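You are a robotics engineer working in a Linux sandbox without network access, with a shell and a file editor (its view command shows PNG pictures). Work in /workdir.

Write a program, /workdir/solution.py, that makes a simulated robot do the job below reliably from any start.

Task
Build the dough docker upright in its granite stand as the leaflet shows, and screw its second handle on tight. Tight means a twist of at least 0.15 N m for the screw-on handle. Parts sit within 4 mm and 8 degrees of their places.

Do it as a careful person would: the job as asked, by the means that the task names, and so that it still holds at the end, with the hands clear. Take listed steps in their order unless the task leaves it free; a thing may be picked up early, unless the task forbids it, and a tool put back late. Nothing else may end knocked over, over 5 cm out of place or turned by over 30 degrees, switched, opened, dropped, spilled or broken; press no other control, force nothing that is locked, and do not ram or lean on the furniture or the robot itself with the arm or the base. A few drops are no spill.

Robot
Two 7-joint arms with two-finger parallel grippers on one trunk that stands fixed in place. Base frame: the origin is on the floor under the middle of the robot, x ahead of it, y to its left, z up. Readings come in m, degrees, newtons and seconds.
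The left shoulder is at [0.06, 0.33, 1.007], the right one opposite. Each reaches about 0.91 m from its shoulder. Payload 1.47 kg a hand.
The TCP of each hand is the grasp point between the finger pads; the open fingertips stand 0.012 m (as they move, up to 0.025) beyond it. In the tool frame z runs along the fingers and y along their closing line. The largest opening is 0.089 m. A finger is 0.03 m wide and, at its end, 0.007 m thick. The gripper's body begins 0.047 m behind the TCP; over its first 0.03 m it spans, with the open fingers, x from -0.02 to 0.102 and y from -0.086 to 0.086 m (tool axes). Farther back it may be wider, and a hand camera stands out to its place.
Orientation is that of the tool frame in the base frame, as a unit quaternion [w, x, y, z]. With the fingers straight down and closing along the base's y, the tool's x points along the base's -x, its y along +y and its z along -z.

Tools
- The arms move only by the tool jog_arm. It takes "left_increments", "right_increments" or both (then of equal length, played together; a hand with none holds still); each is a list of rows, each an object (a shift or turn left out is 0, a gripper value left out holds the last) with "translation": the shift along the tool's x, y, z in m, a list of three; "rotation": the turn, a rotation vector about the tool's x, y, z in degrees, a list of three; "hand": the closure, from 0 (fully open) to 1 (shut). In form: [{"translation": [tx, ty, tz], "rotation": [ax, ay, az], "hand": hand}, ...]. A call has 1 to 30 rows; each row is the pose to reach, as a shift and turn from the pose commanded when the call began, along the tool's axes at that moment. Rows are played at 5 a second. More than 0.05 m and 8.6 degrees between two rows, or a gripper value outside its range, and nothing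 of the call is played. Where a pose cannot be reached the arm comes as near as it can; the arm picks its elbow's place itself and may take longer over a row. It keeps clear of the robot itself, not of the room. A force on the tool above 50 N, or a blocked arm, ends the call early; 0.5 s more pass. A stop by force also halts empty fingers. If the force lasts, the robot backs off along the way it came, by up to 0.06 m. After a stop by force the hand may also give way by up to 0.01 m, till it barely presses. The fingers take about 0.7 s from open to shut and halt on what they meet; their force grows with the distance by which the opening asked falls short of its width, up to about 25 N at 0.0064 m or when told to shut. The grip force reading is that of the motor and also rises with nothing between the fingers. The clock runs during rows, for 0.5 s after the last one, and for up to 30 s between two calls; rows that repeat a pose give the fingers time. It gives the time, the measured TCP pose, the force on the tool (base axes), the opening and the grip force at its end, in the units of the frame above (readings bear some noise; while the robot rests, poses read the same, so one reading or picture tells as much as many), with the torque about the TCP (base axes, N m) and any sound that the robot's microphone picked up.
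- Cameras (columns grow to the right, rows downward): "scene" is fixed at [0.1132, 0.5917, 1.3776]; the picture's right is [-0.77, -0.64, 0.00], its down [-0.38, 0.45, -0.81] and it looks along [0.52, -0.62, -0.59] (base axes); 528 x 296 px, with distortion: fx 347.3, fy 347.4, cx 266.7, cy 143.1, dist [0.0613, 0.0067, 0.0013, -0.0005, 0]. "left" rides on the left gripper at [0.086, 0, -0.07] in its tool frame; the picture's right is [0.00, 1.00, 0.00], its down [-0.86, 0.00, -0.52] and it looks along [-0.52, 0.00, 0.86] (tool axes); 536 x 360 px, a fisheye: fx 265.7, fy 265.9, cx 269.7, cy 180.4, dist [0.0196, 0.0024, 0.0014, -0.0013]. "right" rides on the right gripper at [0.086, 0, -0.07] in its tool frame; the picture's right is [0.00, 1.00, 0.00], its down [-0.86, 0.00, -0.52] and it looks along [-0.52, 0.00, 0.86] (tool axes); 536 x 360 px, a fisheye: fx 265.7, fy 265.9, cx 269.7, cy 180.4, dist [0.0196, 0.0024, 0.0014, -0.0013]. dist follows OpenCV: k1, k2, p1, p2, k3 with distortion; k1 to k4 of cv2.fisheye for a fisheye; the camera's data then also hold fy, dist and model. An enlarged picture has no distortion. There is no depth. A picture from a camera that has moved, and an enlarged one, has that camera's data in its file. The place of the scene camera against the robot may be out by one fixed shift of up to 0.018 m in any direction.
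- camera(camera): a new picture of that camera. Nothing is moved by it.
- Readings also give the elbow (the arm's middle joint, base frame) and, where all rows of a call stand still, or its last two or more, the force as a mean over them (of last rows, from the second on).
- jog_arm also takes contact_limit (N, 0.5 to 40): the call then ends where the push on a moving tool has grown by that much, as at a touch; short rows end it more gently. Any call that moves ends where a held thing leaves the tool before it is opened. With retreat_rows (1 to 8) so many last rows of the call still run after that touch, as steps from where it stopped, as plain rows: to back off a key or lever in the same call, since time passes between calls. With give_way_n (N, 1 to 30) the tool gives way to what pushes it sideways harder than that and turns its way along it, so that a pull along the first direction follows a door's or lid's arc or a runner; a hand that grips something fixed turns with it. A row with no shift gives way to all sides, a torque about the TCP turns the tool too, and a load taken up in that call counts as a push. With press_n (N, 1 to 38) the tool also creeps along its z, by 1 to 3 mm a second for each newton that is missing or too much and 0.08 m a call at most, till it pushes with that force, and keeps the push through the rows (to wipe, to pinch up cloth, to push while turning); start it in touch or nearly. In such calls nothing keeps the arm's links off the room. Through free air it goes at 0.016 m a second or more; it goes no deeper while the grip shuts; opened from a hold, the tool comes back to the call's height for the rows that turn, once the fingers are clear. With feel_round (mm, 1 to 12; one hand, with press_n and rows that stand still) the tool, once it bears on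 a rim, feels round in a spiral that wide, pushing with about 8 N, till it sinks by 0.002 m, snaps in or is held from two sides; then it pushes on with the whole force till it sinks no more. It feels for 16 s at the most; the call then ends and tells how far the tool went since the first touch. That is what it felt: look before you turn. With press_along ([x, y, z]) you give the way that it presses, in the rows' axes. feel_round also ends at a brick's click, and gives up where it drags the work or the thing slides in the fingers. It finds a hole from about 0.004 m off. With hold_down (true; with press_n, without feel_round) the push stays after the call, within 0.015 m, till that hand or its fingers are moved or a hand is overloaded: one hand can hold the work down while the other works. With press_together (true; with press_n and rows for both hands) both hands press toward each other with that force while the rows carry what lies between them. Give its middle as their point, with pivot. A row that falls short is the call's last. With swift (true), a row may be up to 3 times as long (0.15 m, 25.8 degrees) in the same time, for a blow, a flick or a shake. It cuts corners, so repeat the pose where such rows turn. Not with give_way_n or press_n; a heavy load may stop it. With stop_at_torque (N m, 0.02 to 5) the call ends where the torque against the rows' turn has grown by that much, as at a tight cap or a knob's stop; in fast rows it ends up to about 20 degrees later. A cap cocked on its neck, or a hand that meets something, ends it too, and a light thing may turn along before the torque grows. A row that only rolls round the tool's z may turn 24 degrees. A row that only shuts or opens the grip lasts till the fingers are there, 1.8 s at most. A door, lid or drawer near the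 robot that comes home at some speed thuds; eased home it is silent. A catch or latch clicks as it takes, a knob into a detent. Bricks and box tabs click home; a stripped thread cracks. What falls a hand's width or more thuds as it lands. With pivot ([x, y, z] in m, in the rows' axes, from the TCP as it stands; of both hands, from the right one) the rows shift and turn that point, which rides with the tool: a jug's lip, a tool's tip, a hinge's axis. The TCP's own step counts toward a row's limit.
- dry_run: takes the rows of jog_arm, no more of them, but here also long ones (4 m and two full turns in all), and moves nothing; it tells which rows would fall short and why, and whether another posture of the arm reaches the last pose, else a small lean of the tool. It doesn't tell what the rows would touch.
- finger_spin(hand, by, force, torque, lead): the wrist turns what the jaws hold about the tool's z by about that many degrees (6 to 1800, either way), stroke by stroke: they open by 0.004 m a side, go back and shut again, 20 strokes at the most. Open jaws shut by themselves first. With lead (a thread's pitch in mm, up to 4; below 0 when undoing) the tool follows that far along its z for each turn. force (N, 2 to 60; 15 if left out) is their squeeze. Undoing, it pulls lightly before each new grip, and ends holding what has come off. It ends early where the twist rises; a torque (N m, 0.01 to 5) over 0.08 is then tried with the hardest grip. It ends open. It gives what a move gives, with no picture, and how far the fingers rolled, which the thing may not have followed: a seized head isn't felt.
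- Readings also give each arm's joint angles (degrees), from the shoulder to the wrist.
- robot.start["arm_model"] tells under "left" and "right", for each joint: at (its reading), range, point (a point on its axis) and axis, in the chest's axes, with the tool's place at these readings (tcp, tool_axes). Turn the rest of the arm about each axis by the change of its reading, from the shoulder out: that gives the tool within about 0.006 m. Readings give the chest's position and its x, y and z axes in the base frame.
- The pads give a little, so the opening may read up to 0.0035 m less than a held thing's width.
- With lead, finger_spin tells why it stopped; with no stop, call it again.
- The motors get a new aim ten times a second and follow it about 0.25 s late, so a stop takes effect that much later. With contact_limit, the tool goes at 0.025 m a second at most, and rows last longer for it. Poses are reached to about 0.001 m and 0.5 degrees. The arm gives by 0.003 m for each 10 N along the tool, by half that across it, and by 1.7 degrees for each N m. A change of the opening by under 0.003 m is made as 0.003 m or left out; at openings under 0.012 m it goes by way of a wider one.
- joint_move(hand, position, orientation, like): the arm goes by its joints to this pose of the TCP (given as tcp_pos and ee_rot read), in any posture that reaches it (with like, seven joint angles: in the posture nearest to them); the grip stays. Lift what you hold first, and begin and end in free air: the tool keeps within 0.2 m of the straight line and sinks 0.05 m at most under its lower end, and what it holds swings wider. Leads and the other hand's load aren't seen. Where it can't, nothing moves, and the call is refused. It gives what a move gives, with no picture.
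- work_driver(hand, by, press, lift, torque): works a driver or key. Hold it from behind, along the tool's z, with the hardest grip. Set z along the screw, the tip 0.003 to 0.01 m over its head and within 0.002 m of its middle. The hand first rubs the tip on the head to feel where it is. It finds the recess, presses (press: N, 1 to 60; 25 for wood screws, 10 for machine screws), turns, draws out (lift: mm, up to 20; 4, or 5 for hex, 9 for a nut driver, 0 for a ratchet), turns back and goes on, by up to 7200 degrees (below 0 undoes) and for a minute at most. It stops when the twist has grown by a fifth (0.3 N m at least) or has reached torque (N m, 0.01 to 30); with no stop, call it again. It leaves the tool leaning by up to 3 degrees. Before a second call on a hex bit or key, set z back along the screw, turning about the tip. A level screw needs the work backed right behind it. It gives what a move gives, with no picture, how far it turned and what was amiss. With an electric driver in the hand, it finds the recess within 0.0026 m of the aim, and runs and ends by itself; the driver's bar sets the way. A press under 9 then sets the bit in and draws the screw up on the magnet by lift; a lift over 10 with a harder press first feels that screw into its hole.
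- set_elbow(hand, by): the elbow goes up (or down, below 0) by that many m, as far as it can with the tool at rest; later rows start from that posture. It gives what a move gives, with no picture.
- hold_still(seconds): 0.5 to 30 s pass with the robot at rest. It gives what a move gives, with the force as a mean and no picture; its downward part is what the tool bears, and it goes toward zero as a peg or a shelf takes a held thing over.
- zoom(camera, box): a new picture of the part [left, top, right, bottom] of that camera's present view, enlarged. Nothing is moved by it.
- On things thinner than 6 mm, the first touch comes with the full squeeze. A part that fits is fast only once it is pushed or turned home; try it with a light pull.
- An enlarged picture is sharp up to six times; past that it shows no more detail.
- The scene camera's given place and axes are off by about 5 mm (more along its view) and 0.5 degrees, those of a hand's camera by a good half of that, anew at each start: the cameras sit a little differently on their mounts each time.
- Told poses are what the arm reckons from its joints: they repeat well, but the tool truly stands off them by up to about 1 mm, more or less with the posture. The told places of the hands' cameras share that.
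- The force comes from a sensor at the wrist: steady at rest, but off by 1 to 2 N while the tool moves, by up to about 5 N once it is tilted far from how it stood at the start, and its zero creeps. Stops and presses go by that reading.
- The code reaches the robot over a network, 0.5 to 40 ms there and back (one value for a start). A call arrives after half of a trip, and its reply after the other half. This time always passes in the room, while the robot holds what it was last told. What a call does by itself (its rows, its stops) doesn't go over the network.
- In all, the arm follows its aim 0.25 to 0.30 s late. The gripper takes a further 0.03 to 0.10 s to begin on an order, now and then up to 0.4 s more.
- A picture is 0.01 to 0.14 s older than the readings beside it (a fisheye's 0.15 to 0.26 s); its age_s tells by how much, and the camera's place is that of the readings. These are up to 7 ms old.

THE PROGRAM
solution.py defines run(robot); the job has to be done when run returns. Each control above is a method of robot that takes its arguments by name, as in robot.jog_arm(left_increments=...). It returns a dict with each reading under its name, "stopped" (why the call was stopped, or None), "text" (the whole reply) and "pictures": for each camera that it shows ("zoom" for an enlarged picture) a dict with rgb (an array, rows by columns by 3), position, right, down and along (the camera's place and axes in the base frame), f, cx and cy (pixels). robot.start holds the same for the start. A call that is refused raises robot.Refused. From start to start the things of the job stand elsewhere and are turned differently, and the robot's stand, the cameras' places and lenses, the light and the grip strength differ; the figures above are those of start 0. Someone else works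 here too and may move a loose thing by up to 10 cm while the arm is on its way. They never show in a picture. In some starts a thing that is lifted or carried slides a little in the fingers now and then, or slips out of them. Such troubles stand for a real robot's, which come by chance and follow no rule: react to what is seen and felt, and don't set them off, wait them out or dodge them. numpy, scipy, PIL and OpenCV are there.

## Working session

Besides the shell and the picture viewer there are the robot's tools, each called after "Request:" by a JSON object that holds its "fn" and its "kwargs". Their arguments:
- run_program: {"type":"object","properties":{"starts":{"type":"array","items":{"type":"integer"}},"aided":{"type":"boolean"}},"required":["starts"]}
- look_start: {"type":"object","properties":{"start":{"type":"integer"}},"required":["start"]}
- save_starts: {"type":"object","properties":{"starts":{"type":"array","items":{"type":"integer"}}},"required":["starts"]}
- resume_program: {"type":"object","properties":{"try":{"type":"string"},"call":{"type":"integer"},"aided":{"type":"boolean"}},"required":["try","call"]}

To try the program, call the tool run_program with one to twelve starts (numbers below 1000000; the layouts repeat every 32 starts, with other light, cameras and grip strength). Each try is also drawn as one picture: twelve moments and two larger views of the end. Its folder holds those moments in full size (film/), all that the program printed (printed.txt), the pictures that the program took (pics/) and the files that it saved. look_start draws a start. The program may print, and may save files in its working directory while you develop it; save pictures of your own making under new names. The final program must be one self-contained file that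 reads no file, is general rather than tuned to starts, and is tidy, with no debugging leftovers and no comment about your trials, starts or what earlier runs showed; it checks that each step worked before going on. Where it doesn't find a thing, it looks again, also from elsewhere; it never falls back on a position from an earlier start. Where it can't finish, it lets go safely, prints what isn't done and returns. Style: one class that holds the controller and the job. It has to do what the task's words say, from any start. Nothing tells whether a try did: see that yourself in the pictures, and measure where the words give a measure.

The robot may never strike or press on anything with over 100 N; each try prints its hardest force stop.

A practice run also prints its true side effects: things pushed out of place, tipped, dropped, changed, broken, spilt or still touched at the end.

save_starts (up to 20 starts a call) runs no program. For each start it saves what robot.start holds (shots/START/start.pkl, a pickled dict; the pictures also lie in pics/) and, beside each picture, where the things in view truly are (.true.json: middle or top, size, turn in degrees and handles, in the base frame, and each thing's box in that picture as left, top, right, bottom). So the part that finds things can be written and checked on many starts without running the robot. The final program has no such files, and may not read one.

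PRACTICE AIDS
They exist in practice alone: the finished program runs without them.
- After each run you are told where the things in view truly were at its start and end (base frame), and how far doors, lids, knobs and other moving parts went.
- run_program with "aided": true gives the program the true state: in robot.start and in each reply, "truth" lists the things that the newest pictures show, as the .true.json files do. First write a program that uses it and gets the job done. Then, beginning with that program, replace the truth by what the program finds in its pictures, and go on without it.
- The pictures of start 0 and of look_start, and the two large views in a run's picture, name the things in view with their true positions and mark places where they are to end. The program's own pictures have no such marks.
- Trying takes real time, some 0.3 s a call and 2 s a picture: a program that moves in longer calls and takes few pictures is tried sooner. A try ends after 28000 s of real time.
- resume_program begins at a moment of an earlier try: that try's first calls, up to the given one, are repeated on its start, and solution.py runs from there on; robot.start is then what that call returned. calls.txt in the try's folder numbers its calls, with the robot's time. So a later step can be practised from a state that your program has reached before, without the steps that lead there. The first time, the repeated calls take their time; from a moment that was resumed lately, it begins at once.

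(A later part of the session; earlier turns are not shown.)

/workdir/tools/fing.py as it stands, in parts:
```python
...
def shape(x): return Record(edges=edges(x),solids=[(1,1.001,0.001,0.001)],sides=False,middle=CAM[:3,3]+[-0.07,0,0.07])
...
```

```bash
cd /workdir && cat src/c_vision.py && cat tools/off.py && cat tools/mont.py tools/lst.py
```

```text
# ------------------------------------------------------------------------------------------------ seeing
def view_of(picture, mount):
    """A picture with its camera; mount corrects the told pose of that camera."""
    told = frame(picture["position"])
    told[:3, :3] = Rotation.from_matrix(np.array([picture[k] for k in ("right", "down", "along")]).T).as_matrix()
    clear = np.zeros(picture["rgb"].shape[:2], np.float32)
    clear[4:-4, 4:-4] = 1
    return Record(rgb=picture["rgb"].astype(np.float32), pose=told @ mount, clear=clear, maps={},
                  focal=np.array([picture["f"], picture.get("fy", picture["f"])]),
                  centre=np.array([picture["cx"], picture["cy"]]),
                  dist=picture["dist"] if picture.get("model") == "fisheye" else None)


def project(view, points):
    """The pixels of points in the base frame."""
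    local = (points - view.pose[:3, 3]) @ view.pose[:3, :3]
    if view.dist is None:
        stretch = 1 / np.maximum(local[..., 2], 1e-3)
    else:
        off_axis = np.hypot(local[..., 0], local[..., 1]) + 1e-12
        a = np.arctan2(off_axis, local[..., 2])
        stretch = a * np.polyval([*view.dist[::-1], 1], a * a) / off_axis
    return local[..., :2] * stretch[..., None] * view.focal + view.centre


def sample(image, pixels):
    """An image's values at any array of pixels; zero outside it."""
    flat = pixels.reshape(-1, 2).astype(np.float32)
    padded = np.concatenate([flat, np.zeros((512 - len(flat) % 512, 2), np.float32)]).reshape(-1, 512, 2)
    values = cv2.remap(image, padded, None, cv2.INTER_LINEAR)
    return values.reshape(-1, *image.shape[2:])[:len(flat)].reshape(pixels.shape[:-1] + image.shape[2:])


def contrast(view, pixels, normals, blur=1):
    """How much more the colour changes across the given directions than along them, and what is in sight."""
    if blur not in view.maps:
        smooth = cv2.GaussianBlur(view.rgb, (0, 0), blur)
        gx, gy = (cv2.Sobel(smooth, cv2.CV_32F, d, 1 - d) * (blur / 8) for d in (1, 0))
        view.maps[blur] = np.dstack([(gx * gx - gy * gy).sum(2), 2 * (gx * gy).sum(2), 1 + 0 * gx[..., 0]])
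        view.maps[blur] *= view.clear[..., None]
    slope = sample(view.maps[blur], pixels)
    nx, ny = normals[..., 0], normals[..., 1]
    return np.sqrt(np.maximum(slope[..., 0] * (nx * nx - ny * ny) + slope[..., 1] * 2 * nx * ny, 0)), slope[..., 2]


def redness(view, points):
    """How far the colour at the points leans to red or brown; wood and stone are near or under zero."""
    if "redness" not in view.maps:
        tint = np.log(cv2.GaussianBlur(view.rgb, (0, 0), 1) + 4) @ np.float32([1, -2, 1])
        view.maps["redness"] = tint * view.clear
    return sample(view.maps["redness"], project(view, points))


def visible_edges(shape, eye):
    """The edges of a shape that an eye (in the shape's frame) sees."""
    rows, away = [shape.edges], np.hypot(eye[0], eye[1])
    for bottom, top, half, _, corner in shape.solids if shape.outlined else ():
        for side in (-1, 1) if away > 1.5 * half else ():
            a = np.arctan2(eye[1], eye[0]) + side * np.arccos(half / away)
            out = np.array([np.cos(a), np.sin(a)])
            x, y = np.sign(out) * (half - corner) + corner * out
            z = np.linspace(bottom, top, int(np.clip((top - bottom) / 0.003, 3, 24)) + 2)[1:-1]
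            rows.append(np.c_[grid([x], [y], z), np.tile(UP, (len(z), 1))])
    rows = np.vstack(rows)
    steps = np.array([1.5, 3, 6, 10, 15, 21, 28, 38, 50, 65, 85])[:, None, None] * MM
    on_way = rows[:, :3] + unit(eye - rows[:, :3]) * steps
    return rows[distance_outside(shape.solids, on_way).min(0) > -0.35 * MM] if shape.outlined else rows


def drawn_edges(view, shape, pose):
    """A shape's visible edges in a view: own-frame points, pixels, normals, and pixels a metre."""
    rows = visible_edges(shape, apply(np.linalg.inv(pose), view.pose[:3, 3]))
    points = apply(pose, rows[:, :3])
    pixels = project(view, points)
    along = unit(project(view, apply(pose, rows[:, :3] + rows[:, 3:] * 1e-4)) - pixels)
    scale = view.focal[0] / length(points - view.pose[:3, 3]).mean()
    return rows[:, :3], pixels, np.c_[-along[:, 1], along[:, 0]], scale


def nearest_edges(view, pixels, normals, reach):
    """For each pixel: how far along its normal the likeliest edge lies, and how distinct that is."""
    steps = np.arange(-np.ceil(reach), np.ceil(reach) + 1)
    found = contrast(view, pixels[:, None] + normals[:, None] * steps[:, None], normals[:, None])[0]
    before, here, after = found[:, :-2], found[:, 1:-1], found[:, 2:]
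    worth = here / (here + 6) * ((here >= before) & (here > after)) * np.exp(-(steps[1:-1] / reach) ** 2)
    best = (np.arange(len(pixels)), worth.argmax(1))
    fraction = 0.5 * (after - before)[best] / np.maximum((2 * here - before - after)[best], 1e-6)
    return steps[1:-1][best[1]] + np.clip(fraction, -0.5, 0.5), (here / (here + 3) * (worth > 0))[best]


def nudged(pose, middle, change):
    """The pose shifted and turned about the shape's middle, in base axes."""
    about = apply(pose, middle)
    return frame(about + change[:3], change[3:]) @ shifted(pose, -about)


def fit(views, shape, start, slack, reach):
    """Lay a shape's edges on those in the views; slack is the spread allowed to its three shifts and three turns.

    Returns the thing with its pose, and the share of its edges that were found as its support."""
    change, slack, support = np.zeros(6), np.array(slack, float), 0.0
    probes = np.diag([1e-4] * 3 + [0.1] * 3)
    for shrink in (1, 0.8, 0.6, 0.45, 0.3, 0.2, 0.1, 0):
        pose = nudged(start, shape.middle, change)
        varied = np.array([nudged(start, shape.middle, change + p) for p in probes])
        rows, marks = [], []
        for view in views:
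            points, pixels, normals, scale = drawn_edges(view, shape, pose)
            seen = sample(view.clear, pixels) > 0.5
            if seen.mean() < 0.25:
                continue
            points, pixels, normals = points[seen], pixels[seen], normals[seen]
            width, noise = max(2.5, 0.7 * MM * scale, reach * shrink * scale), max(0.7, 0.2 * MM * scale)
            offset, distinct = nearest_edges(view, pixels, normals, width)
            moves = ((project(view, apply(varied, points)) - pixels) * normals).sum(-1).T / probes.diagonal()
            rows.append(np.c_[moves / noise, offset / noise, distinct, 0 * offset + 0.4 * width / noise])
            marks.append(distinct * np.exp(-0.5 * (offset / (1.5 * noise)) ** 2))
        if not rows:
            return Record(shape=shape, pose=start, support=0.0)
        rows, step = np.vstack(rows), np.zeros(6)
        moves, (offset, distinct, spread) = rows[:, :6], rows[:, 6:].T
        for _ in range(3):
            weight = 0.3 * distinct ** 2 / (1 + ((offset - moves @ step) / spread) ** 2) ** 2
            step = np.linalg.solve(moves.T * weight @ moves + np.diag(slack ** -2),
                                   moves.T * weight @ offset - change / slack ** 2)
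        change, support = change + step, float(np.concatenate(marks).mean())
    return Record(shape=shape, pose=nudged(start, shape.middle, change), support=support)


def match(views, shape, pose, shifts, step):
    """How well a shape's edges match the views at each of the shifts, which lie a step apart."""
    marks, counts = np.zeros(len(shifts)), np.full(len(shifts), 15.0)
    for view in views:
        points, _, normals, scale = drawn_edges(view, shape, pose)
        some = np.linspace(0, len(points) - 1, 64).astype(int)
        pixels = project(view, apply(pose, points[some]) + shifts[:, None])
        found, seen = contrast(view, pixels, normals[some], int(np.clip(round(0.5 * step * scale), 1, 8)))
        marks += (found / (found + 8)).sum(1)
        counts += seen.sum(1)
    return marks / counts


def best_fit(views, shape, poses, shifts, step, slack, tries=3):
    """The best fit that starts from one of the poses at one of the shifts."""
    marks = np.array([match(views, shape, pose, shifts, step) for pose in poses])
    starts = [shifted(poses[i], shifts[marks[i].argmax()]) for i in np.argsort(-marks.max(1))[:tries]]
    return max((fit(views, shape, start, slack, 1.5 * step) for start in starts), key=lambda thing: thing.support)


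def around(reach, step):
    """Level shifts up to the reach."""
    return grid(*[np.linspace(-reach, reach, 2 * round(reach / step) + 1)] * 2, [0])


def middle_of(thing):
    return apply(thing.pose, thing.shape.middle)


def has_tint(views, shape, places):
    """Whether the colour round each of the places could be that of the shape."""
    if shape.tint is None:
        return np.ones(len(places), bool)
    ring = circle(0.010, 0.003, 6)[:, :3]
    tint = np.max([np.median(redness(view, places[:, None] + ring), axis=1) for view in views], axis=0)
    return (tint > shape.tint[0]) & (tint < shape.tint[1])


def likely_places(views, shape, rests, low, high, step, count):
    """The places in an area where a shape matches best, at least a ring's width apart."""
    places = grid(np.arange(low[0], high[0] + 1e-6, step), np.arange(low[1], high[1] + 1e-6, step), [0])
    places = places[has_tint(views, shape, places + apply(rests[0], shape.middle))]
    tiles = np.floor(places[:, :2] / (25 * step)) @ [1000, 1]
    marks = np.zeros(len(places))
    for tile in np.unique(tiles):
        inside = tiles == tile
        centre = places[inside].mean(0)
        marks[inside] = np.max([match(views, shape, shifted(rest, centre), places[inside] - centre, step)
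                                for rest in rests], axis=0)
    found = []
    while len(found) < count and marks.any():
        found.append(places[marks.argmax()])
        marks[length(places - found[-1]) < 0.025] = 0
    return found


import os; os.environ['OMP_NUM_THREADS']='1'; os.environ['OPENBLAS_NUM_THREADS']='1'
import sys,pickle,json,glob,time
for _f in sorted(glob.glob('/workdir/src/[a-y]_*.py')): exec(compile(open(_f).read(),_f,'exec'),globals())
cv2.setNumThreads(1)
np.set_printoptions(suppress=True,linewidth=200)
def draw(view,things,sc=1,gamma=1):
    im=cv2.resize(np.clip(255*(view.rgb/255)**gamma*(0.6+0.4*view.clear[...,None]),0,255).astype(np.uint8)[...,::-1],None,fx=sc,fy=sc,interpolation=cv2.INTER_CUBIC).copy()
    for t in things:
        for u in drawn_edges(view,t.shape,t.pose)[1]:
            if np.abs(u).max()<2000: cv2.circle(im,tuple(int(round(16*((a+0.5)*sc-0.5))) for a in u),14,(0,255,0),-1,shift=4)
    return im
def tile(ims,cols,out='/workdir/out/m.png',size=None):
    if size: ims=[cv2.resize(i,(size,int(size*i.shape[0]/i.shape[1])),interpolation=cv2.INTER_AREA) for i in ims]
    h=max(i.shape[0] for i in ims); w=max(i.shape[1] for i in ims); rows=(len(ims)+cols-1)//cols
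    M=np.zeros((rows*h,cols*w,3),np.uint8)
    for k,i in enumerate(ims):
        r,c=divmod(k,cols); M[r*h:r*h+i.shape[0],c*w:c*w+i.shape[1]]=i
    cv2.imwrite(out,M)
def truth(s):
    seen={}
    for f in glob.glob(f'/workdir/shots/{s%32}/pics/*.true.json'):
        for t in json.load(open(f))['things']: seen[(t['name'],tuple(t['centre']))]=t
    return list(seen.values())
def load(png):
    j=json.load(open(png.replace('.png','.json'))); j['rgb']=cv2.imread(png)[...,::-1].copy(); return j
import sys,cv2,numpy as np
# usage: mont.py out cols scale files...
out,cols,sc=sys.argv[1],int(sys.argv[2]),float(sys.argv[3])
ims=[]
for f in sys.argv[4:]:
    im=cv2.imread(f); im=cv2.resize(im,None,fx=sc,fy=sc,interpolation=cv2.INTER_CUBIC if sc>1 else cv2.INTER_AREA)
    cv2.putText(im,'/'.join(f.split('/')[-3:]).replace('/pics','')[-34:],(3,12),0,0.4,(0,255,255),1)
    ims.append(im)
h=max(i.shape[0] for i in ims); w=max(i.shape[1] for i in ims)
rows=(len(ims)+cols-1)//cols
M=np.zeros((rows*h,cols*w,3),np.uint8)
for k,i in enumerate(ims):
    r,c=divmod(k,cols); M[r*h:r*h+i.shape[0],c*w:c*w+i.shape[1]]=i
cv2.imwrite(out,M)
import json,sys,glob
for s in sys.argv[1:]:
    seen={}
    for f in glob.glob(f'shots/{s}/pics/*.true.json'):
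        for t in json.load(open(f))['things']:
            seen[(t['name'],tuple(t['centre']))]=t
    print('start',s)
    names={}
    for k,t in sorted(seen.items()):
        names.setdefault(t['name'],[]).append(t)
    for n,ts in names.items():
        print('  ',n,len(ts),ts[0]['size'],' '.join(f"({t['centre'][0]:.3f},{t['centre'][1]:.3f},{t['centre'][2]:.3f} y{t['yaw']:.0f}"+(f" T{t['tilt']}" if t['tilt'] else '')+")" for t in ts), [k for k in ts[0] if k not in('name','centre','size','yaw','tilt','foot_top_z','box')])
```

```bash
cd /workdir && cat lib0.py && cat old/geo.py
```

```text
import numpy as np, pickle
from scipy.spatial.transform import Rotation as Rot
def quat2R(q): return Rot.from_quat([q[1],q[2],q[3],q[0]]).as_matrix()
def R2quat(R):
    q=Rot.from_matrix(R).as_quat(); return [float(q[3]),float(q[0]),float(q[1]),float(q[2])]
def toolR(yaw,tilt):
    # yaw: direction of tool x (camera side) in the base frame; tilt: fingers lean toward the camera side
    base=np.array([[1,0,0],[0,-1,0],[0,0,-1.]])
    return Rot.from_euler('z',yaw,degrees=True).as_matrix()@base@Rot.from_euler('y',tilt,degrees=True).as_matrix()
class X:
    def __init__(s,robot):
        s.r=robot; s.st=dict(robot.start); s.log=[]
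    def upd(s,r,tag=''):
        for k,v in r.items():
            if k!='pictures': s.st[k]=v
        return r
    def pose(s,h): return np.array(s.st[h+'_tcp_pos']),quat2R(s.st[h+'_ee_rot'])
    def rows(s,h,p,R,step=0.04,ang=8,hand=None):
        p0,R0=s.pose(h)
        R=R0 if R is None else R
        d=R0.T@(np.array(p)-p0); rv=Rot.from_matrix(R0.T@R).as_rotvec(degrees=True)
        n=max(1,int(np.ceil(max(np.linalg.norm(d)/step,np.linalg.norm(rv)/ang))))
        rows=[{'translation':(d*(i+1)/n).tolist(),'rotation':(rv*(i+1)/n).tolist()} for i in range(n)]
        if hand is not None:
            for r in rows: r['hand']=hand
        return rows
    def move(s,h,p,R=None,step=0.04,ang=8,hand=None,**kw):
        while True:
            rows=s.rows(h,p,R,step,ang,hand)
            r=s.upd(s.r.jog_arm(**{h+'_increments':rows[:30]},**kw))
            if r['stopped']: print('STOP',r['stopped'])
            if len(rows)<=30 or r['stopped']: break
        p1,R1=s.pose(h)
        print('move',h,np.round(p,4),'err',np.round((p1-p)*1000,1),'ang',None if R is None else round(np.degrees(Rot.from_matrix(R1.T@R).magnitude()),2),'q',s.st.get(h+'_joint angles'),'F',s.st[h+'_wrist_force'],'el',s.st[h+'_elbow'],'t',s.st['time'])
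        return r
    def grip(s,h,c,n=2):
        r=s.upd(s.r.jog_arm(**{h+'_increments':[{'hand':c}]*n}))
        print('grip',h,c,r[h+'_grip_width'],r[h+'_grip_force'],r[h+'_wrist_force'],r['stopped'],r['time'])
        return r
    def campose(s,h):
        p,R=s.pose(h)
        return p+R@[0.086,0,-0.07], R@np.array([[0,1,0],[-0.8555,0,-0.5179],[-0.5179,0,0.8555]]).T
    def pix(s,h,P):
        c,C=s.campose(h); k=s.r.start['pictures'][h] if 'pictures' in s.r.start and h in s.r.start['pictures'] else dict(f=265.7,cx=269.7,cy=180.4,dist=[0.02,0,0,0])
        v=C.T@(np.array(P)-c); r=np.hypot(v[0],v[1]); th=np.arctan2(r,v[2]); td=th*(1+k['dist'][0]*th**2)
        return np.array([k['cx'],k['cy']])+k['f']*td*v[:2]/r
    def zoom(s,h,P,z=4):
        u=s.pix(h,P); w,hh=536/z/2,360/z/2
        u=np.clip(u,[w,hh],[536-w,360-hh])
        r=s.r.zoom(camera=h,box=[int(u[0]-w),int(u[1]-hh),int(u[0]+w),int(u[1]+hh)])
        print('zoom',r['text'])
        return r
    def lookfrom(s,h,P,dist,yaw,tilt):
        R=toolR(yaw,tilt); c=np.array(P)-dist*(R@np.array([-0.5179,0,0.8555]))
        return s.move(h,c-R@[0.086,0,-0.07],R)
class Kin:
    def __init__(s,m,chest):
        s.q0=np.radians(m['at']); s.lim=np.radians(m['range']); s.pt=np.array(m['point'])+chest; s.ax=np.array(m['axis']); s.ax/=np.linalg.norm(s.ax,axis=1)[:,None]
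        s.tcp=np.array(m['tcp'])+chest; s.R=np.array(m['tool_axes']).T
    def fk(s,q):
        R=np.eye(3); t=np.zeros(3); pts=[];axs=[]
        for i in range(7):
            p=R@s.pt[i]+t; a=R@s.ax[i]; pts.append(p); axs.append(a)
            Ri=Rot.from_rotvec(a*(q[i]-s.q0[i])).as_matrix(); R=Ri@R; t=Ri@(t-p)+p
        return R@s.tcp+t,R@s.R,np.array(pts),np.array(axs)
    def ik(s,p,R,q,q3=0.0):
        q=np.array(q,float)
        for it in range(100):
            pp,RR,pts,axs=s.fk(q)
            e=np.r_[p-pp,0.3*Rot.from_matrix(R@RR.T).as_rotvec(),0.1*(q3-q[2])]
            J=np.vstack([np.cross(axs,pp-pts).T,0.3*axs.T,0.1*np.eye(7)[2]])
            dq=np.linalg.solve(J.T@J+1e-4*np.eye(7),J.T@e); dq*=min(1,0.3/np.abs(dq).max())
            q=np.clip(q+dq,s.lim[:,0],s.lim[:,1])
            if np.abs(dq).max()<1e-4: break
        return q,np.linalg.norm(e)
def jmove(x,h,p,R,q3=0,seed=None):
    k=Kin(x.r.start['arm_model'][h],np.array(x.r.start['chest position']))
    az=np.arctan2(p[1]-(0.33 if h=='left' else -0.33),p[0]-0.06)
    q,e=k.ik(np.array(p),R,[az*k.ax[0][2],0.3,0,1.4,0,1.1,0] if seed is None else np.radians(seed),np.radians(q3))
    r=x.upd(x.r.joint_move(hand=h,position=list(map(float,p)),orientation=R2quat(R),like=np.degrees(q).tolist()))
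    print('jmove',h,np.round(p,3),'like',np.round(np.degrees(q),1),round(e,4),'got',r[h+'_joint angles'],'err',np.round((x.pose(h)[0]-p)*1000,1),r[h+'_elbow'],r['stopped'],r['time'])
    return r
import builtins
_log=open('log.txt','w')
def print(*a,**k): builtins.print(*a,**k,file=_log,flush=True)
from types import SimpleNamespace as Record

import cv2
import numpy as np
from scipy.spatial.transform import Rotation

MM = 1e-3
UP = np.array([0.0, 0.0, 1.0])


# ---------------------------------------------------------------- geometry
def unit(v):
    return v / (np.linalg.norm(v, axis=-1, keepdims=True) + 1e-12)


def frame(place=(0, 0, 0), turn=(0, 0, 0)):
    """A 4 x 4 pose from a place and a rotation vector in degrees."""
    pose = np.eye(4)
    pose[:3, :3] = Rotation.from_rotvec(turn, degrees=True).as_matrix()
    pose[:3, 3] = place
    return pose


def spin(degrees):
    return frame(turn=(0, 0, degrees))


def shifted(pose, by):
    pose = np.array(pose)
    pose[..., :3, 3] += by
    return pose


def apply(pose, points):
    return points @ np.swapaxes(pose[..., :3, :3], -1, -2) + (pose[..., None, :3, 3] if pose.ndim > 2 else pose[:3, 3])


def angle(a, b):
    return np.degrees(np.arccos(np.clip(np.sum(unit(a) * unit(b), axis=-1), -1, 1)))


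def grid(*axes):
    return np.stack(np.meshgrid(*axes, indexing="ij"), -1).reshape(-1, len(axes)).astype(float)


def polyline(corners, step):
    """Points along a line through the corners, and its direction at each: rows of six."""
    rows = []
    for a, b in zip(np.array(corners[:-1], float), np.array(corners[1:], float)):
        count = max(1, round(np.linalg.norm(b - a) / step))
        rows += [np.r_[a + (b - a) * (i + 0.5) / count, unit(b - a)] for i in range(count)]
    return np.array(rows)


def rim(half, z, square=False, count=32):
    """A level circle or square round the z axis, as rows of point and direction."""
    if square:
        return polyline([(x * half, y * half, z) for x, y in ((1, 1), (-1, 1), (-1, -1), (1, -1), (1, 1))], 8 * half / count)
    a = np.arange(count) * 2 * np.pi / count
    return np.stack([half * np.cos(a), half * np.sin(a), 0 * a + z, -np.sin(a), np.cos(a), 0 * a], 1)


def spiked_rim(z):
    """The top outline of a spiked wheel."""
    tooth = polyline([(0.0199, -0.0023, z), (0.0267, -0.0011, z), (0.0267, 0.0011, z), (0.0199, 0.0023, z),
                      (0.0184, 0.0080, z)], 0.003)
    tooth[-2:, :2] = unit(tooth[-2:, :2]) * 0.02
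    return np.vstack([np.c_[apply(spin(a), tooth[:, :3]), apply(spin(a), tooth[:, 3:])] for a in range(0, 360, 30)])


def depth_outside(solids, points):
    """Signed distance to a stack of prisms (z from, z to, half width, corner radius)."""
    best = np.inf
    for z0, z1, half, corner in solids:
        q = np.abs(points[..., :2]) - (half - corner)
        side = np.linalg.norm(np.maximum(q, 0), axis=-1) + np.minimum(q.max(-1), 0) - corner
        best = np.minimum(best, np.maximum(side, np.maximum(z0 - points[..., 2], points[..., 2] - z1)))
    return best


def visible_edges(shape, eye):
    """The edges of a shape that an eye (in the shape's frame) sees."""
    rows = [shape.edges]
    for z0, z1, half, corner in shape.solids if shape.sides else ():
        away = np.hypot(eye[0], eye[1])
        for side in (-1, 1) if away > 1.5 * half else ():
            a = np.arctan2(eye[1], eye[0]) + side * np.arccos(half / away)
            out = np.array([np.cos(a), np.sin(a)])
            x, y = np.sign(out) * (half - corner) + corner * out
            z = np.linspace(z0, z1, int(np.clip((z1 - z0) / 0.003, 3, 20)) + 2)[1:-1]
            rows.append(np.c_[grid([x], [y], z), np.tile(UP, (len(z), 1))])
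    rows = np.vstack(rows)
    steps = np.array([1.5, 3, 6, 10, 15, 21, 28, 38, 50, 65, 85])[:, None, None] * MM
    on_way = rows[:, :3] + unit(eye - rows[:, :3]) * steps
    return rows[depth_outside(shape.solids, on_way).min(0) > -0.35 * MM]


def project(view, points):
    """Pixels of points in the base frame."""
    local = (points - view.pose[:3, 3]) @ view.pose[:3, :3]
    if view.dist is None:
        flat = local[..., :2] / np.maximum(local[..., 2:], 1e-3)
    else:
        a = np.arctan2(np.linalg.norm(local[..., :2], axis=-1), local[..., 2])
        flat = unit(local[..., :2]) * (a * np.polyval(np.r_[view.dist[::-1], 1], a * a))[..., None]
    return flat * view.focal + view.centre


def sample(image, pixels):
    """An image's values at any array of pixels; zero outside it."""
    flat = pixels.reshape(-1, 2).astype(np.float32)
    padded = np.pad(flat, ((0, -len(flat) % 512), (0, 0))).reshape(-1, 512, 2)
    values = cv2.remap(image, padded, None, cv2.INTER_LINEAR)
    return values.reshape(-1, *image.shape[2:])[:len(flat)].reshape(pixels.shape[:-1] + image.shape[2:])


def contrast(view, pixels, normals, blur=1.0):
    """How strongly the colour changes across the given directions, less the change along them."""
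    if blur not in view.slopes:
        smooth = cv2.GaussianBlur(view.rgb, (0, 0), blur)
        gx, gy = (cv2.Sobel(smooth, cv2.CV_32F, d, 1 - d) * (blur / 8) for d in (1, 0))
        view.slopes[blur] = np.dstack([(gx * gx - gy * gy).sum(2), 2 * (gx * gy).sum(2)]) * view.clear[..., None]
    slope = sample(view.slopes[blur], pixels)
    nx, ny = normals[..., 0], normals[..., 1]
    return np.sqrt(np.maximum(slope[..., 0] * (nx * nx - ny * ny) + slope[..., 1] * 2 * nx * ny, 0))


def drawn_edges(view, shape, pose):
    """A shape's visible edges in a view: own-frame points, pixels, normals, and pixels a metre."""
    rows = visible_edges(shape, apply(np.linalg.inv(pose), view.pose[:3, 3]))
    pixels = project(view, apply(pose, rows[:, :3]))
    along = unit(project(view, apply(pose, rows[:, :3] + rows[:, 3:] * 1e-4)) - pixels)
    keep = sample(view.clear, pixels) > 0.5
    scale = view.focal[0] / np.linalg.norm(apply(pose, shape.middle) - view.pose[:3, 3])
    return rows[keep, :3], pixels[keep], np.c_[-along[:, 1], along[:, 0]][keep], scale


def nearest_edges(view, pixels, normals, reach):
    """For each pixel: how far along its normal the likeliest edge lies, and how distinct that is."""
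    steps = np.arange(-np.ceil(reach), np.ceil(reach) + 1)
    found = contrast(view, pixels[:, None] + normals[:, None] * steps[:, None], normals[:, None])
    before, here, after = found[:, :-2], found[:, 1:-1], found[:, 2:]
    worth = here / (here + 6) * ((here >= before) & (here > after)) * np.exp(-(steps[1:-1] / reach) ** 2)
    best = (np.arange(len(pixels)), worth.argmax(1))
    fraction = 0.5 * (after - before)[best] / np.maximum((2 * here - before - after)[best], 1e-6)
    return steps[1:-1][best[1]] + np.clip(fraction, -0.5, 0.5), (here / (here + 3) * (worth > 0))[best]


def nudged(pose, middle, change):
    """The pose shifted (m) and turned (degrees) about the shape's middle, in base axes."""
    about = apply(pose, middle)
    return frame(about + change[:3], change[3:]) @ shifted(pose, -about)


def fit(views, shape, start, slack, reach):
    """Lay a shape's edges on those in the views. Slack is the prior spread of the six freedoms.

    Returns the pose and the share of the edges that were found."""
    change, slack, support = np.zeros(6), np.array(slack, float), 0.0
    probes = np.diag([1e-4] * 3 + [0.1] * 3)
    for shrink in (1, 0.8, 0.6, 0.45, 0.3, 0.2, 0.1, 0):
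        pose = nudged(start, shape.middle, change)
        varied = np.array([nudged(start, shape.middle, change + p) for p in probes])
        rows, marks = [], []
        for view in views:
            points, pixels, normals, scale = drawn_edges(view, shape, pose)
            if len(points) < 8:
                continue
            width = max(2.5, 0.7 * MM * scale, reach * shrink * scale)
            offset, distinct = nearest_edges(view, pixels, normals, width)
            moves = ((project(view, apply(varied, points)) - pixels) * normals).sum(-1).T / probes.diagonal()
            noise = max(0.7, 0.2 * MM * scale)
            rows.append(np.c_[moves / noise, offset / noise, distinct, 0 * offset + 0.4 * width / noise])
            marks.append(distinct * np.exp(-0.5 * (offset / (1.5 * noise)) ** 2))
        if not rows:
            return start, 0.0
        rows, step = np.vstack(rows), np.zeros(6)
        moves, (offset, distinct, spread) = rows[:, :6], rows[:, 6:].T
        for _ in range(3):
            weight = 0.3 * distinct ** 2 / (1 + ((offset - moves @ step) / spread) ** 2) ** 2
            step = np.linalg.solve(moves.T * weight @ moves + np.diag(slack ** -2),
                                   moves.T * weight @ offset - change / slack ** 2)
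        change, support = change + step, float(np.concatenate(marks).mean())
    return nudged(start, shape.middle, change), support


def search(views, shape, poses, shifts, step):
    """How well the edges match for each of the poses at each of the shifts, which lie a step apart."""
    marks = np.zeros((len(poses), len(shifts)))
    for i, pose in enumerate(poses):
        counted = 0
        for view in views:
            points, _, normals, scale = drawn_edges(view, shape, pose)
            every = len(points) // 80 + 1
            if len(points) >= 8:
                pixels = project(view, apply(pose, points[::every]) + shifts[:, None])
                found = contrast(view, pixels, normals[::every], float(np.clip(round(0.5 * step * scale), 1, 8)))
                marks[i] += (found / (found + 8)).mean(1) * len(points)
                counted += len(points)
        marks[i] /= max(counted, 1)
    return marks


def shape_of(name, solids, marks=(), sides=True, **more):
    """A rigid thing: prisms stacked along its z axis, with the edges that a camera can find."""
    edges = list(marks)
    for z0, z1, half, corner in solids if sides else ():
        square = corner < half
        inset = 0.3 * corner if square else 0.15 * MM
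        count = int(np.clip(half / 0.0004, 8, 48)) // 4 * 4
        edges += [rim(half - inset, z, square, count) for z in (z0 + inset, z1 - inset)]
    top = max(s[1] for s in solids)
    return Record(name=name, solids=solids, edges=np.vstack(edges), sides=sides, length=top,
                  middle=np.array([0, 0, (solids[0][0] + solids[0][1]) / 2]), **more)


WHEEL = shape_of("spiked wheel", [(0, 0.009, 0.0267, 0.0267)], [spiked_rim(0.009), rim(0.0054, 0.0087, count=24)], sides=False)
SPACER = shape_of("red spacer", [(0, 0.009, 0.015, 0.015)], [rim(0.0058, 0.0087, count=24)])
COLLAR = shape_of("steel collar", [(0, 0.009, 0.016, 0.016)], [rim(0.0060, 0.0088, count=24)])
STAND = shape_of("granite stand", [(0, 0.042, 0.06, 0)], [rim(0.0154, 0.042, True)])
HANDLE = shape_of("screw-on handle", [(0.012, 0.070, 0.013, 0.002), (0, 0.012, 0.014, 0.014)])
AXLE = shape_of("axle", [(0, 0.066, 0.013, 0.002), (0.066, 0.072, 0.016, 0.016), (0.072, 0.201, 0.005, 0.005), (0.201, 0.211, 0.0036, 0.0036)])
```

```bash
cd /workdir && cat > src/a_geometry.py <<'EOF'
"""Builds the dough docker in its granite stand and screws the second handle on.

The hand cameras find each part by laying a model's edges on the pictures. Every move of a part is planned
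as a whole, from grasp to release, against the arm's reach and the things around it, and is checked afterwards.
Lengths are in metres, angles in degrees, and poses are 4 x 4 matrices in the base frame."""
from types import SimpleNamespace as Record

import cv2
import numpy as np
from scipy.sparse.csgraph import dijkstra
from scipy.spatial.transform import Rotation

MM = 0.001
UP = np.array([0.0, 0.0, 1.0])


# ------------------------------------------------------------------------------------------------ geometry
def length(vectors):
    return np.sqrt(np.sum(np.square(vectors), axis=-1))


def unit(vectors):
    return vectors / (length(vectors)[..., None] + 1e-12)


def angle(a, b):
    return np.degrees(np.arccos(np.clip(np.sum(unit(a) * unit(b), axis=-1), -1, 1)))


def heading(direction):
    return np.degrees(np.arctan2(direction[1], direction[0]))


def grid(*axes):
    return np.stack(np.meshgrid(*axes, indexing="ij"), -1).reshape(-1, len(axes)).astype(float)


def frame(place=(0, 0, 0), turn=(0, 0, 0)):
    """A pose from a place and a rotation vector."""
    pose = np.eye(4)
    pose[:3, :3] = cv2.Rodrigues(np.radians(np.asarray(turn, float)))[0]
    pose[:3, 3] = place
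    return pose


def turn_of(pose):
    return Rotation.from_matrix(pose[..., :3, :3]).as_rotvec(degrees=True)


def spin(degrees):
    return frame(turn=(0, 0, degrees))


def pitch(degrees):
    return frame(turn=(0, degrees, 0))


def rise(height):
    return frame((0, 0, height))


def shifted(pose, by):
    return frame(by) @ pose


def relative(pose, other):
    """The other pose as seen from the first."""
    return np.linalg.inv(pose) @ other


def apply(pose, points):
    """Points carried by a pose, or by each of a stack of poses."""
    place = pose[..., None, :3, 3] if pose.ndim > 2 else pose[:3, 3]
    return points @ np.swapaxes(pose[..., :3, :3], -1, -2) + place


def downward(place, yaw, tilt):
    """A tool pose with the camera's side toward the yaw and the fingers tilted that way from straight down."""
    return frame(place, (0, 0, yaw)) @ frame(turn=(180, 0, 0)) @ pitch(tilt)


def polyline(corners, step):
    """Points along a line through the corners, and its direction at each: rows of six."""
    rows = []
    for a, b in zip(np.array(corners[:-1], float), np.array(corners[1:], float)):
        count = max(1, round(length(b - a) / step))
        rows += [np.r_[a + (b - a) * (i + 0.5) / count, unit(b - a)] for i in range(count)]
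    return np.array(rows)


def circle(radius, z, count=24):
    a = np.arange(count) * 2 * np.pi / count
    return np.stack([radius * np.cos(a), radius * np.sin(a), 0 * a + z, -np.sin(a), np.cos(a), 0 * a], 1)


def rectangle(half_x, half_y, z, count=32):
    corners = [(x * half_x, y * half_y, z) for x, y in ((1, 1), (-1, 1), (-1, -1), (1, -1), (1, 1))]
    return polyline(corners, 4 * (half_x + half_y) / count)


def moved(pose, rows):
    """Rows of point and direction, carried by a pose."""
    return np.c_[apply(pose, rows[:, :3]), rows[:, 3:] @ pose[:3, :3].T]


def distance_outside(solids, points):
    """The signed distance of points from a stack of prisms with rounded corners."""
    nearest = np.inf
    for bottom, top, half_x, half_y, corner in solids:
        x, y = np.abs(points[..., 0]) - half_x + corner, np.abs(points[..., 1]) - half_y + corner
        side = np.hypot(np.maximum(x, 0), np.maximum(y, 0)) + np.minimum(np.maximum(x, y), 0) - corner
        end = np.maximum(bottom - points[..., 2], points[..., 2] - top)
        outside = np.hypot(np.maximum(side, 0), np.maximum(end, 0))
        nearest = np.minimum(nearest, outside + np.minimum(np.maximum(side, end), 0))
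    return nearest


def carried(poses, balls):
    """Balls (rows of middle and radius) carried by each of a stack of poses."""
    middles = apply(poses, balls[:, :3])
    return np.concatenate([middles, np.broadcast_to(balls[:, 3:], middles.shape[:-1] + (1,))], -1)


def clearance(things, balls):
    """For each set of balls: the least gap to any of the things, less the berth that is kept from it."""
    least = np.full(balls.shape[:-2], np.inf)
    for thing in things:
        gaps = distance_outside(thing.shape.solids, apply(np.linalg.inv(thing.pose), balls[..., :3])) - balls[..., 3]
        least = np.minimum(least, gaps.min(-1) - thing.shape.berth)
    return least


EOF
python tools/mont.py out/m.png 2 1.0 shots/3/pics/000_scene.png shots/9/pics/000_scene.png shots/6/pics/000_scene.png shots/14/pics/000_scene.png; ls runs; ls runs/006_start3/pics | head -80 | tr '\n' ' '
```

```text
002_start1
003_start0
004_start13
005_start13
006_start14
006_start3
006_start6
006_start9
007_start13
008_start13
009_start13
010_start13
011_start13
012_start13
013_start13
014_start13
015_start13
000_left.json 000_left.png 000_right.json 000_right.png 000_scene.json 000_scene.png 007_right.json 007_right.png 008_zoom.json 008_zoom.png 011_right.json 011_right.png 012_zoom.json 012_zoom.png 013_zoom.json 013_zoom.png 015_right.json 015_right.png 019_left.json 019_left.png 020_zoom.json 020_zoom.png 022_left.json 022_left.png 023_zoom.json 023_zoom.png 024_zoom.json 024_zoom.png 026_left.json 026_left.png 
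```

View /workdir/out/m.png

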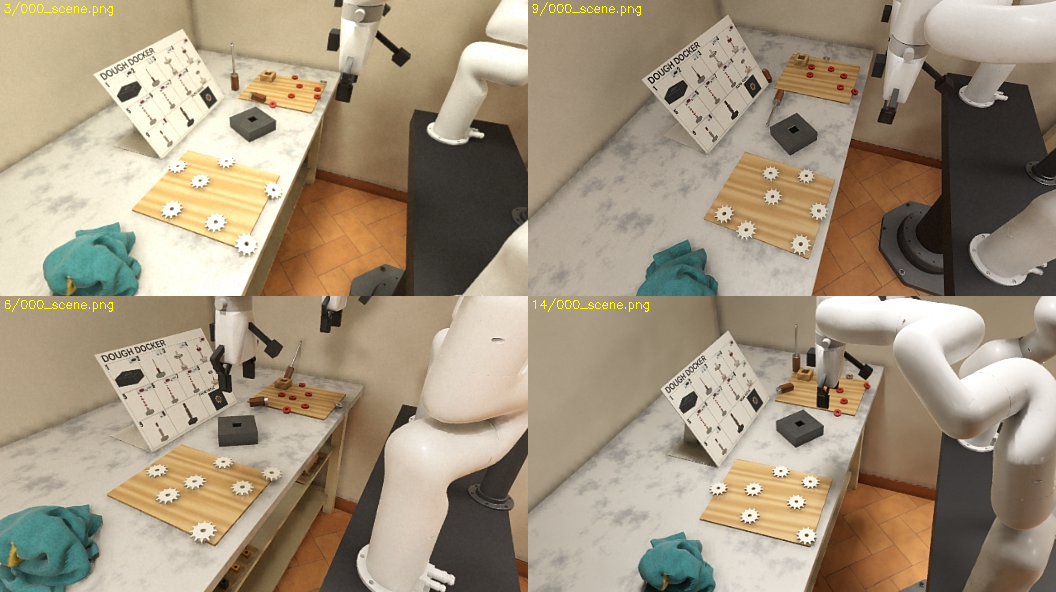

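```bash
cd /workdir && python tools/mont.py out/m.png 3 1.0 runs/006_start3/pics/{007_right,011_right,015_right,019_left,022_left,026_left}.png runs/006_start9/pics/{007_right,011_right,015_right}.png; for s in 3 6 9 14; do ls runs/006_start$s/pics | grep png | tr '\n' ' '; echo; done; cat runs/006_start3/pics/007_right.json;  cat runs/006_start3/pics/008_zoom.json; python tools/lst.py 3 9
```

```text
000_left.png 000_right.png 000_scene.png 007_right.png 008_zoom.png 011_right.png 012_zoom.png 013_zoom.png 015_right.png 019_left.png 020_zoom.png 022_left.png 023_zoom.png 024_zoom.png 026_left.png 
000_left.png 000_right.png 000_scene.png 007_right.png 009_zoom.png 011_right.png 012_zoom.png 013_zoom.png 015_right.png 019_left.png 020_zoom.png 022_left.png 023_zoom.png 024_zoom.png 027_left.png 
000_left.png 000_right.png 000_scene.png 007_right.png 008_zoom.png 011_right.png 012_zoom.png 013_zoom.png 015_right.png 019_left.png 020_zoom.png 022_left.png 023_zoom.png 024_zoom.png 027_left.png 
000_left.png 000_right.png 000_scene.png 007_right.png 008_zoom.png 011_right.png 012_zoom.png 013_zoom.png 015_right.png 019_left.png 020_zoom.png 022_left.png 023_zoom.png 024_zoom.png 026_left.png 
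{"position": [0.5591, -0.3098, 1.1454], "right": [-0.0037, -1.0, -0.0034], "down": [-1.0, 0.0037, 0.0087], "along": [-0.0087, 0.0035, -1.0], "f": 265.7, "cx": 269.7, "cy": 180.4, "fy": 265.9, "dist": [0.0196, 0.0024, 0.0014, -0.0013], "model": "fisheye", "age_s": 0.195}{"position": [0.559, -0.3098, 1.1453], "right": [-0.0037, -1.0, -0.0034], "down": [-1.0, 0.0037, 0.0087], "along": [-0.0087, 0.0034, -1.0], "f": 516.5, "cx": 267.1, "cy": 256.2, "age_s": 0.172}start 3
   docker axle 1 [0.032, 0.032, 0.211] (0.893,-0.352,0.845 y176) []
   granite stand 1 [0.12, 0.12, 0.042] (0.705,-0.113,0.761 y-120) []
   red spacer 6 [0.03, 0.03, 0.009] (0.538,-0.403,0.752 y33) (0.552,-0.465,0.752 y117) (0.634,-0.468,0.752 y-169) (0.641,-0.371,0.752 y83) (0.678,-0.541,0.752 y-117) (0.689,-0.279,0.750 y-70 T25) []
   spiked wheel 7 [0.056, 0.056, 0.009] (0.525,0.153,0.751 y-76 T19) (0.525,0.333,0.751 y-50 T19) (0.621,0.307,0.752 y-131) (0.702,0.097,0.752 y-79) (0.733,0.198,0.752 y13) (0.747,0.312,0.752 y3) (0.828,0.170,0.752 y-165) []
   steel collar 1 [0.032, 0.032, 0.009] (0.545,-0.550,0.751 y-173 T25) []
start 9
   docker axle 1 [0.032, 0.032, 0.211] (0.801,-0.009,0.758 y-85 T87) []
   granite stand 1 [0.12, 0.12, 0.042] (0.688,0.095,0.761 y144) []
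   red spacer 6 [0.03, 0.03, 0.009] (0.523,-0.207,0.750 y57 T22) (0.584,-0.215,0.752 y56) (0.586,-0.292,0.752 y160) (0.649,-0.323,0.752 y-113) (0.727,-0.255,0.752 y43) (0.736,-0.313,0.752 y-27) []
   spiked wheel 7 [0.056, 0.056, 0.009] (0.528,0.354,0.752 y92) (0.550,0.462,0.752 y129) (0.596,0.249,0.752 y-180) (0.673,0.351,0.752 y-93) (0.706,0.470,0.752 y177) (0.708,0.275,0.752 y-97) (0.786,0.445,0.752 y-141) []
   steel collar 1 [0.032, 0.032, 0.009] (0.688,-0.400,0.751 y-100 T24) []
```

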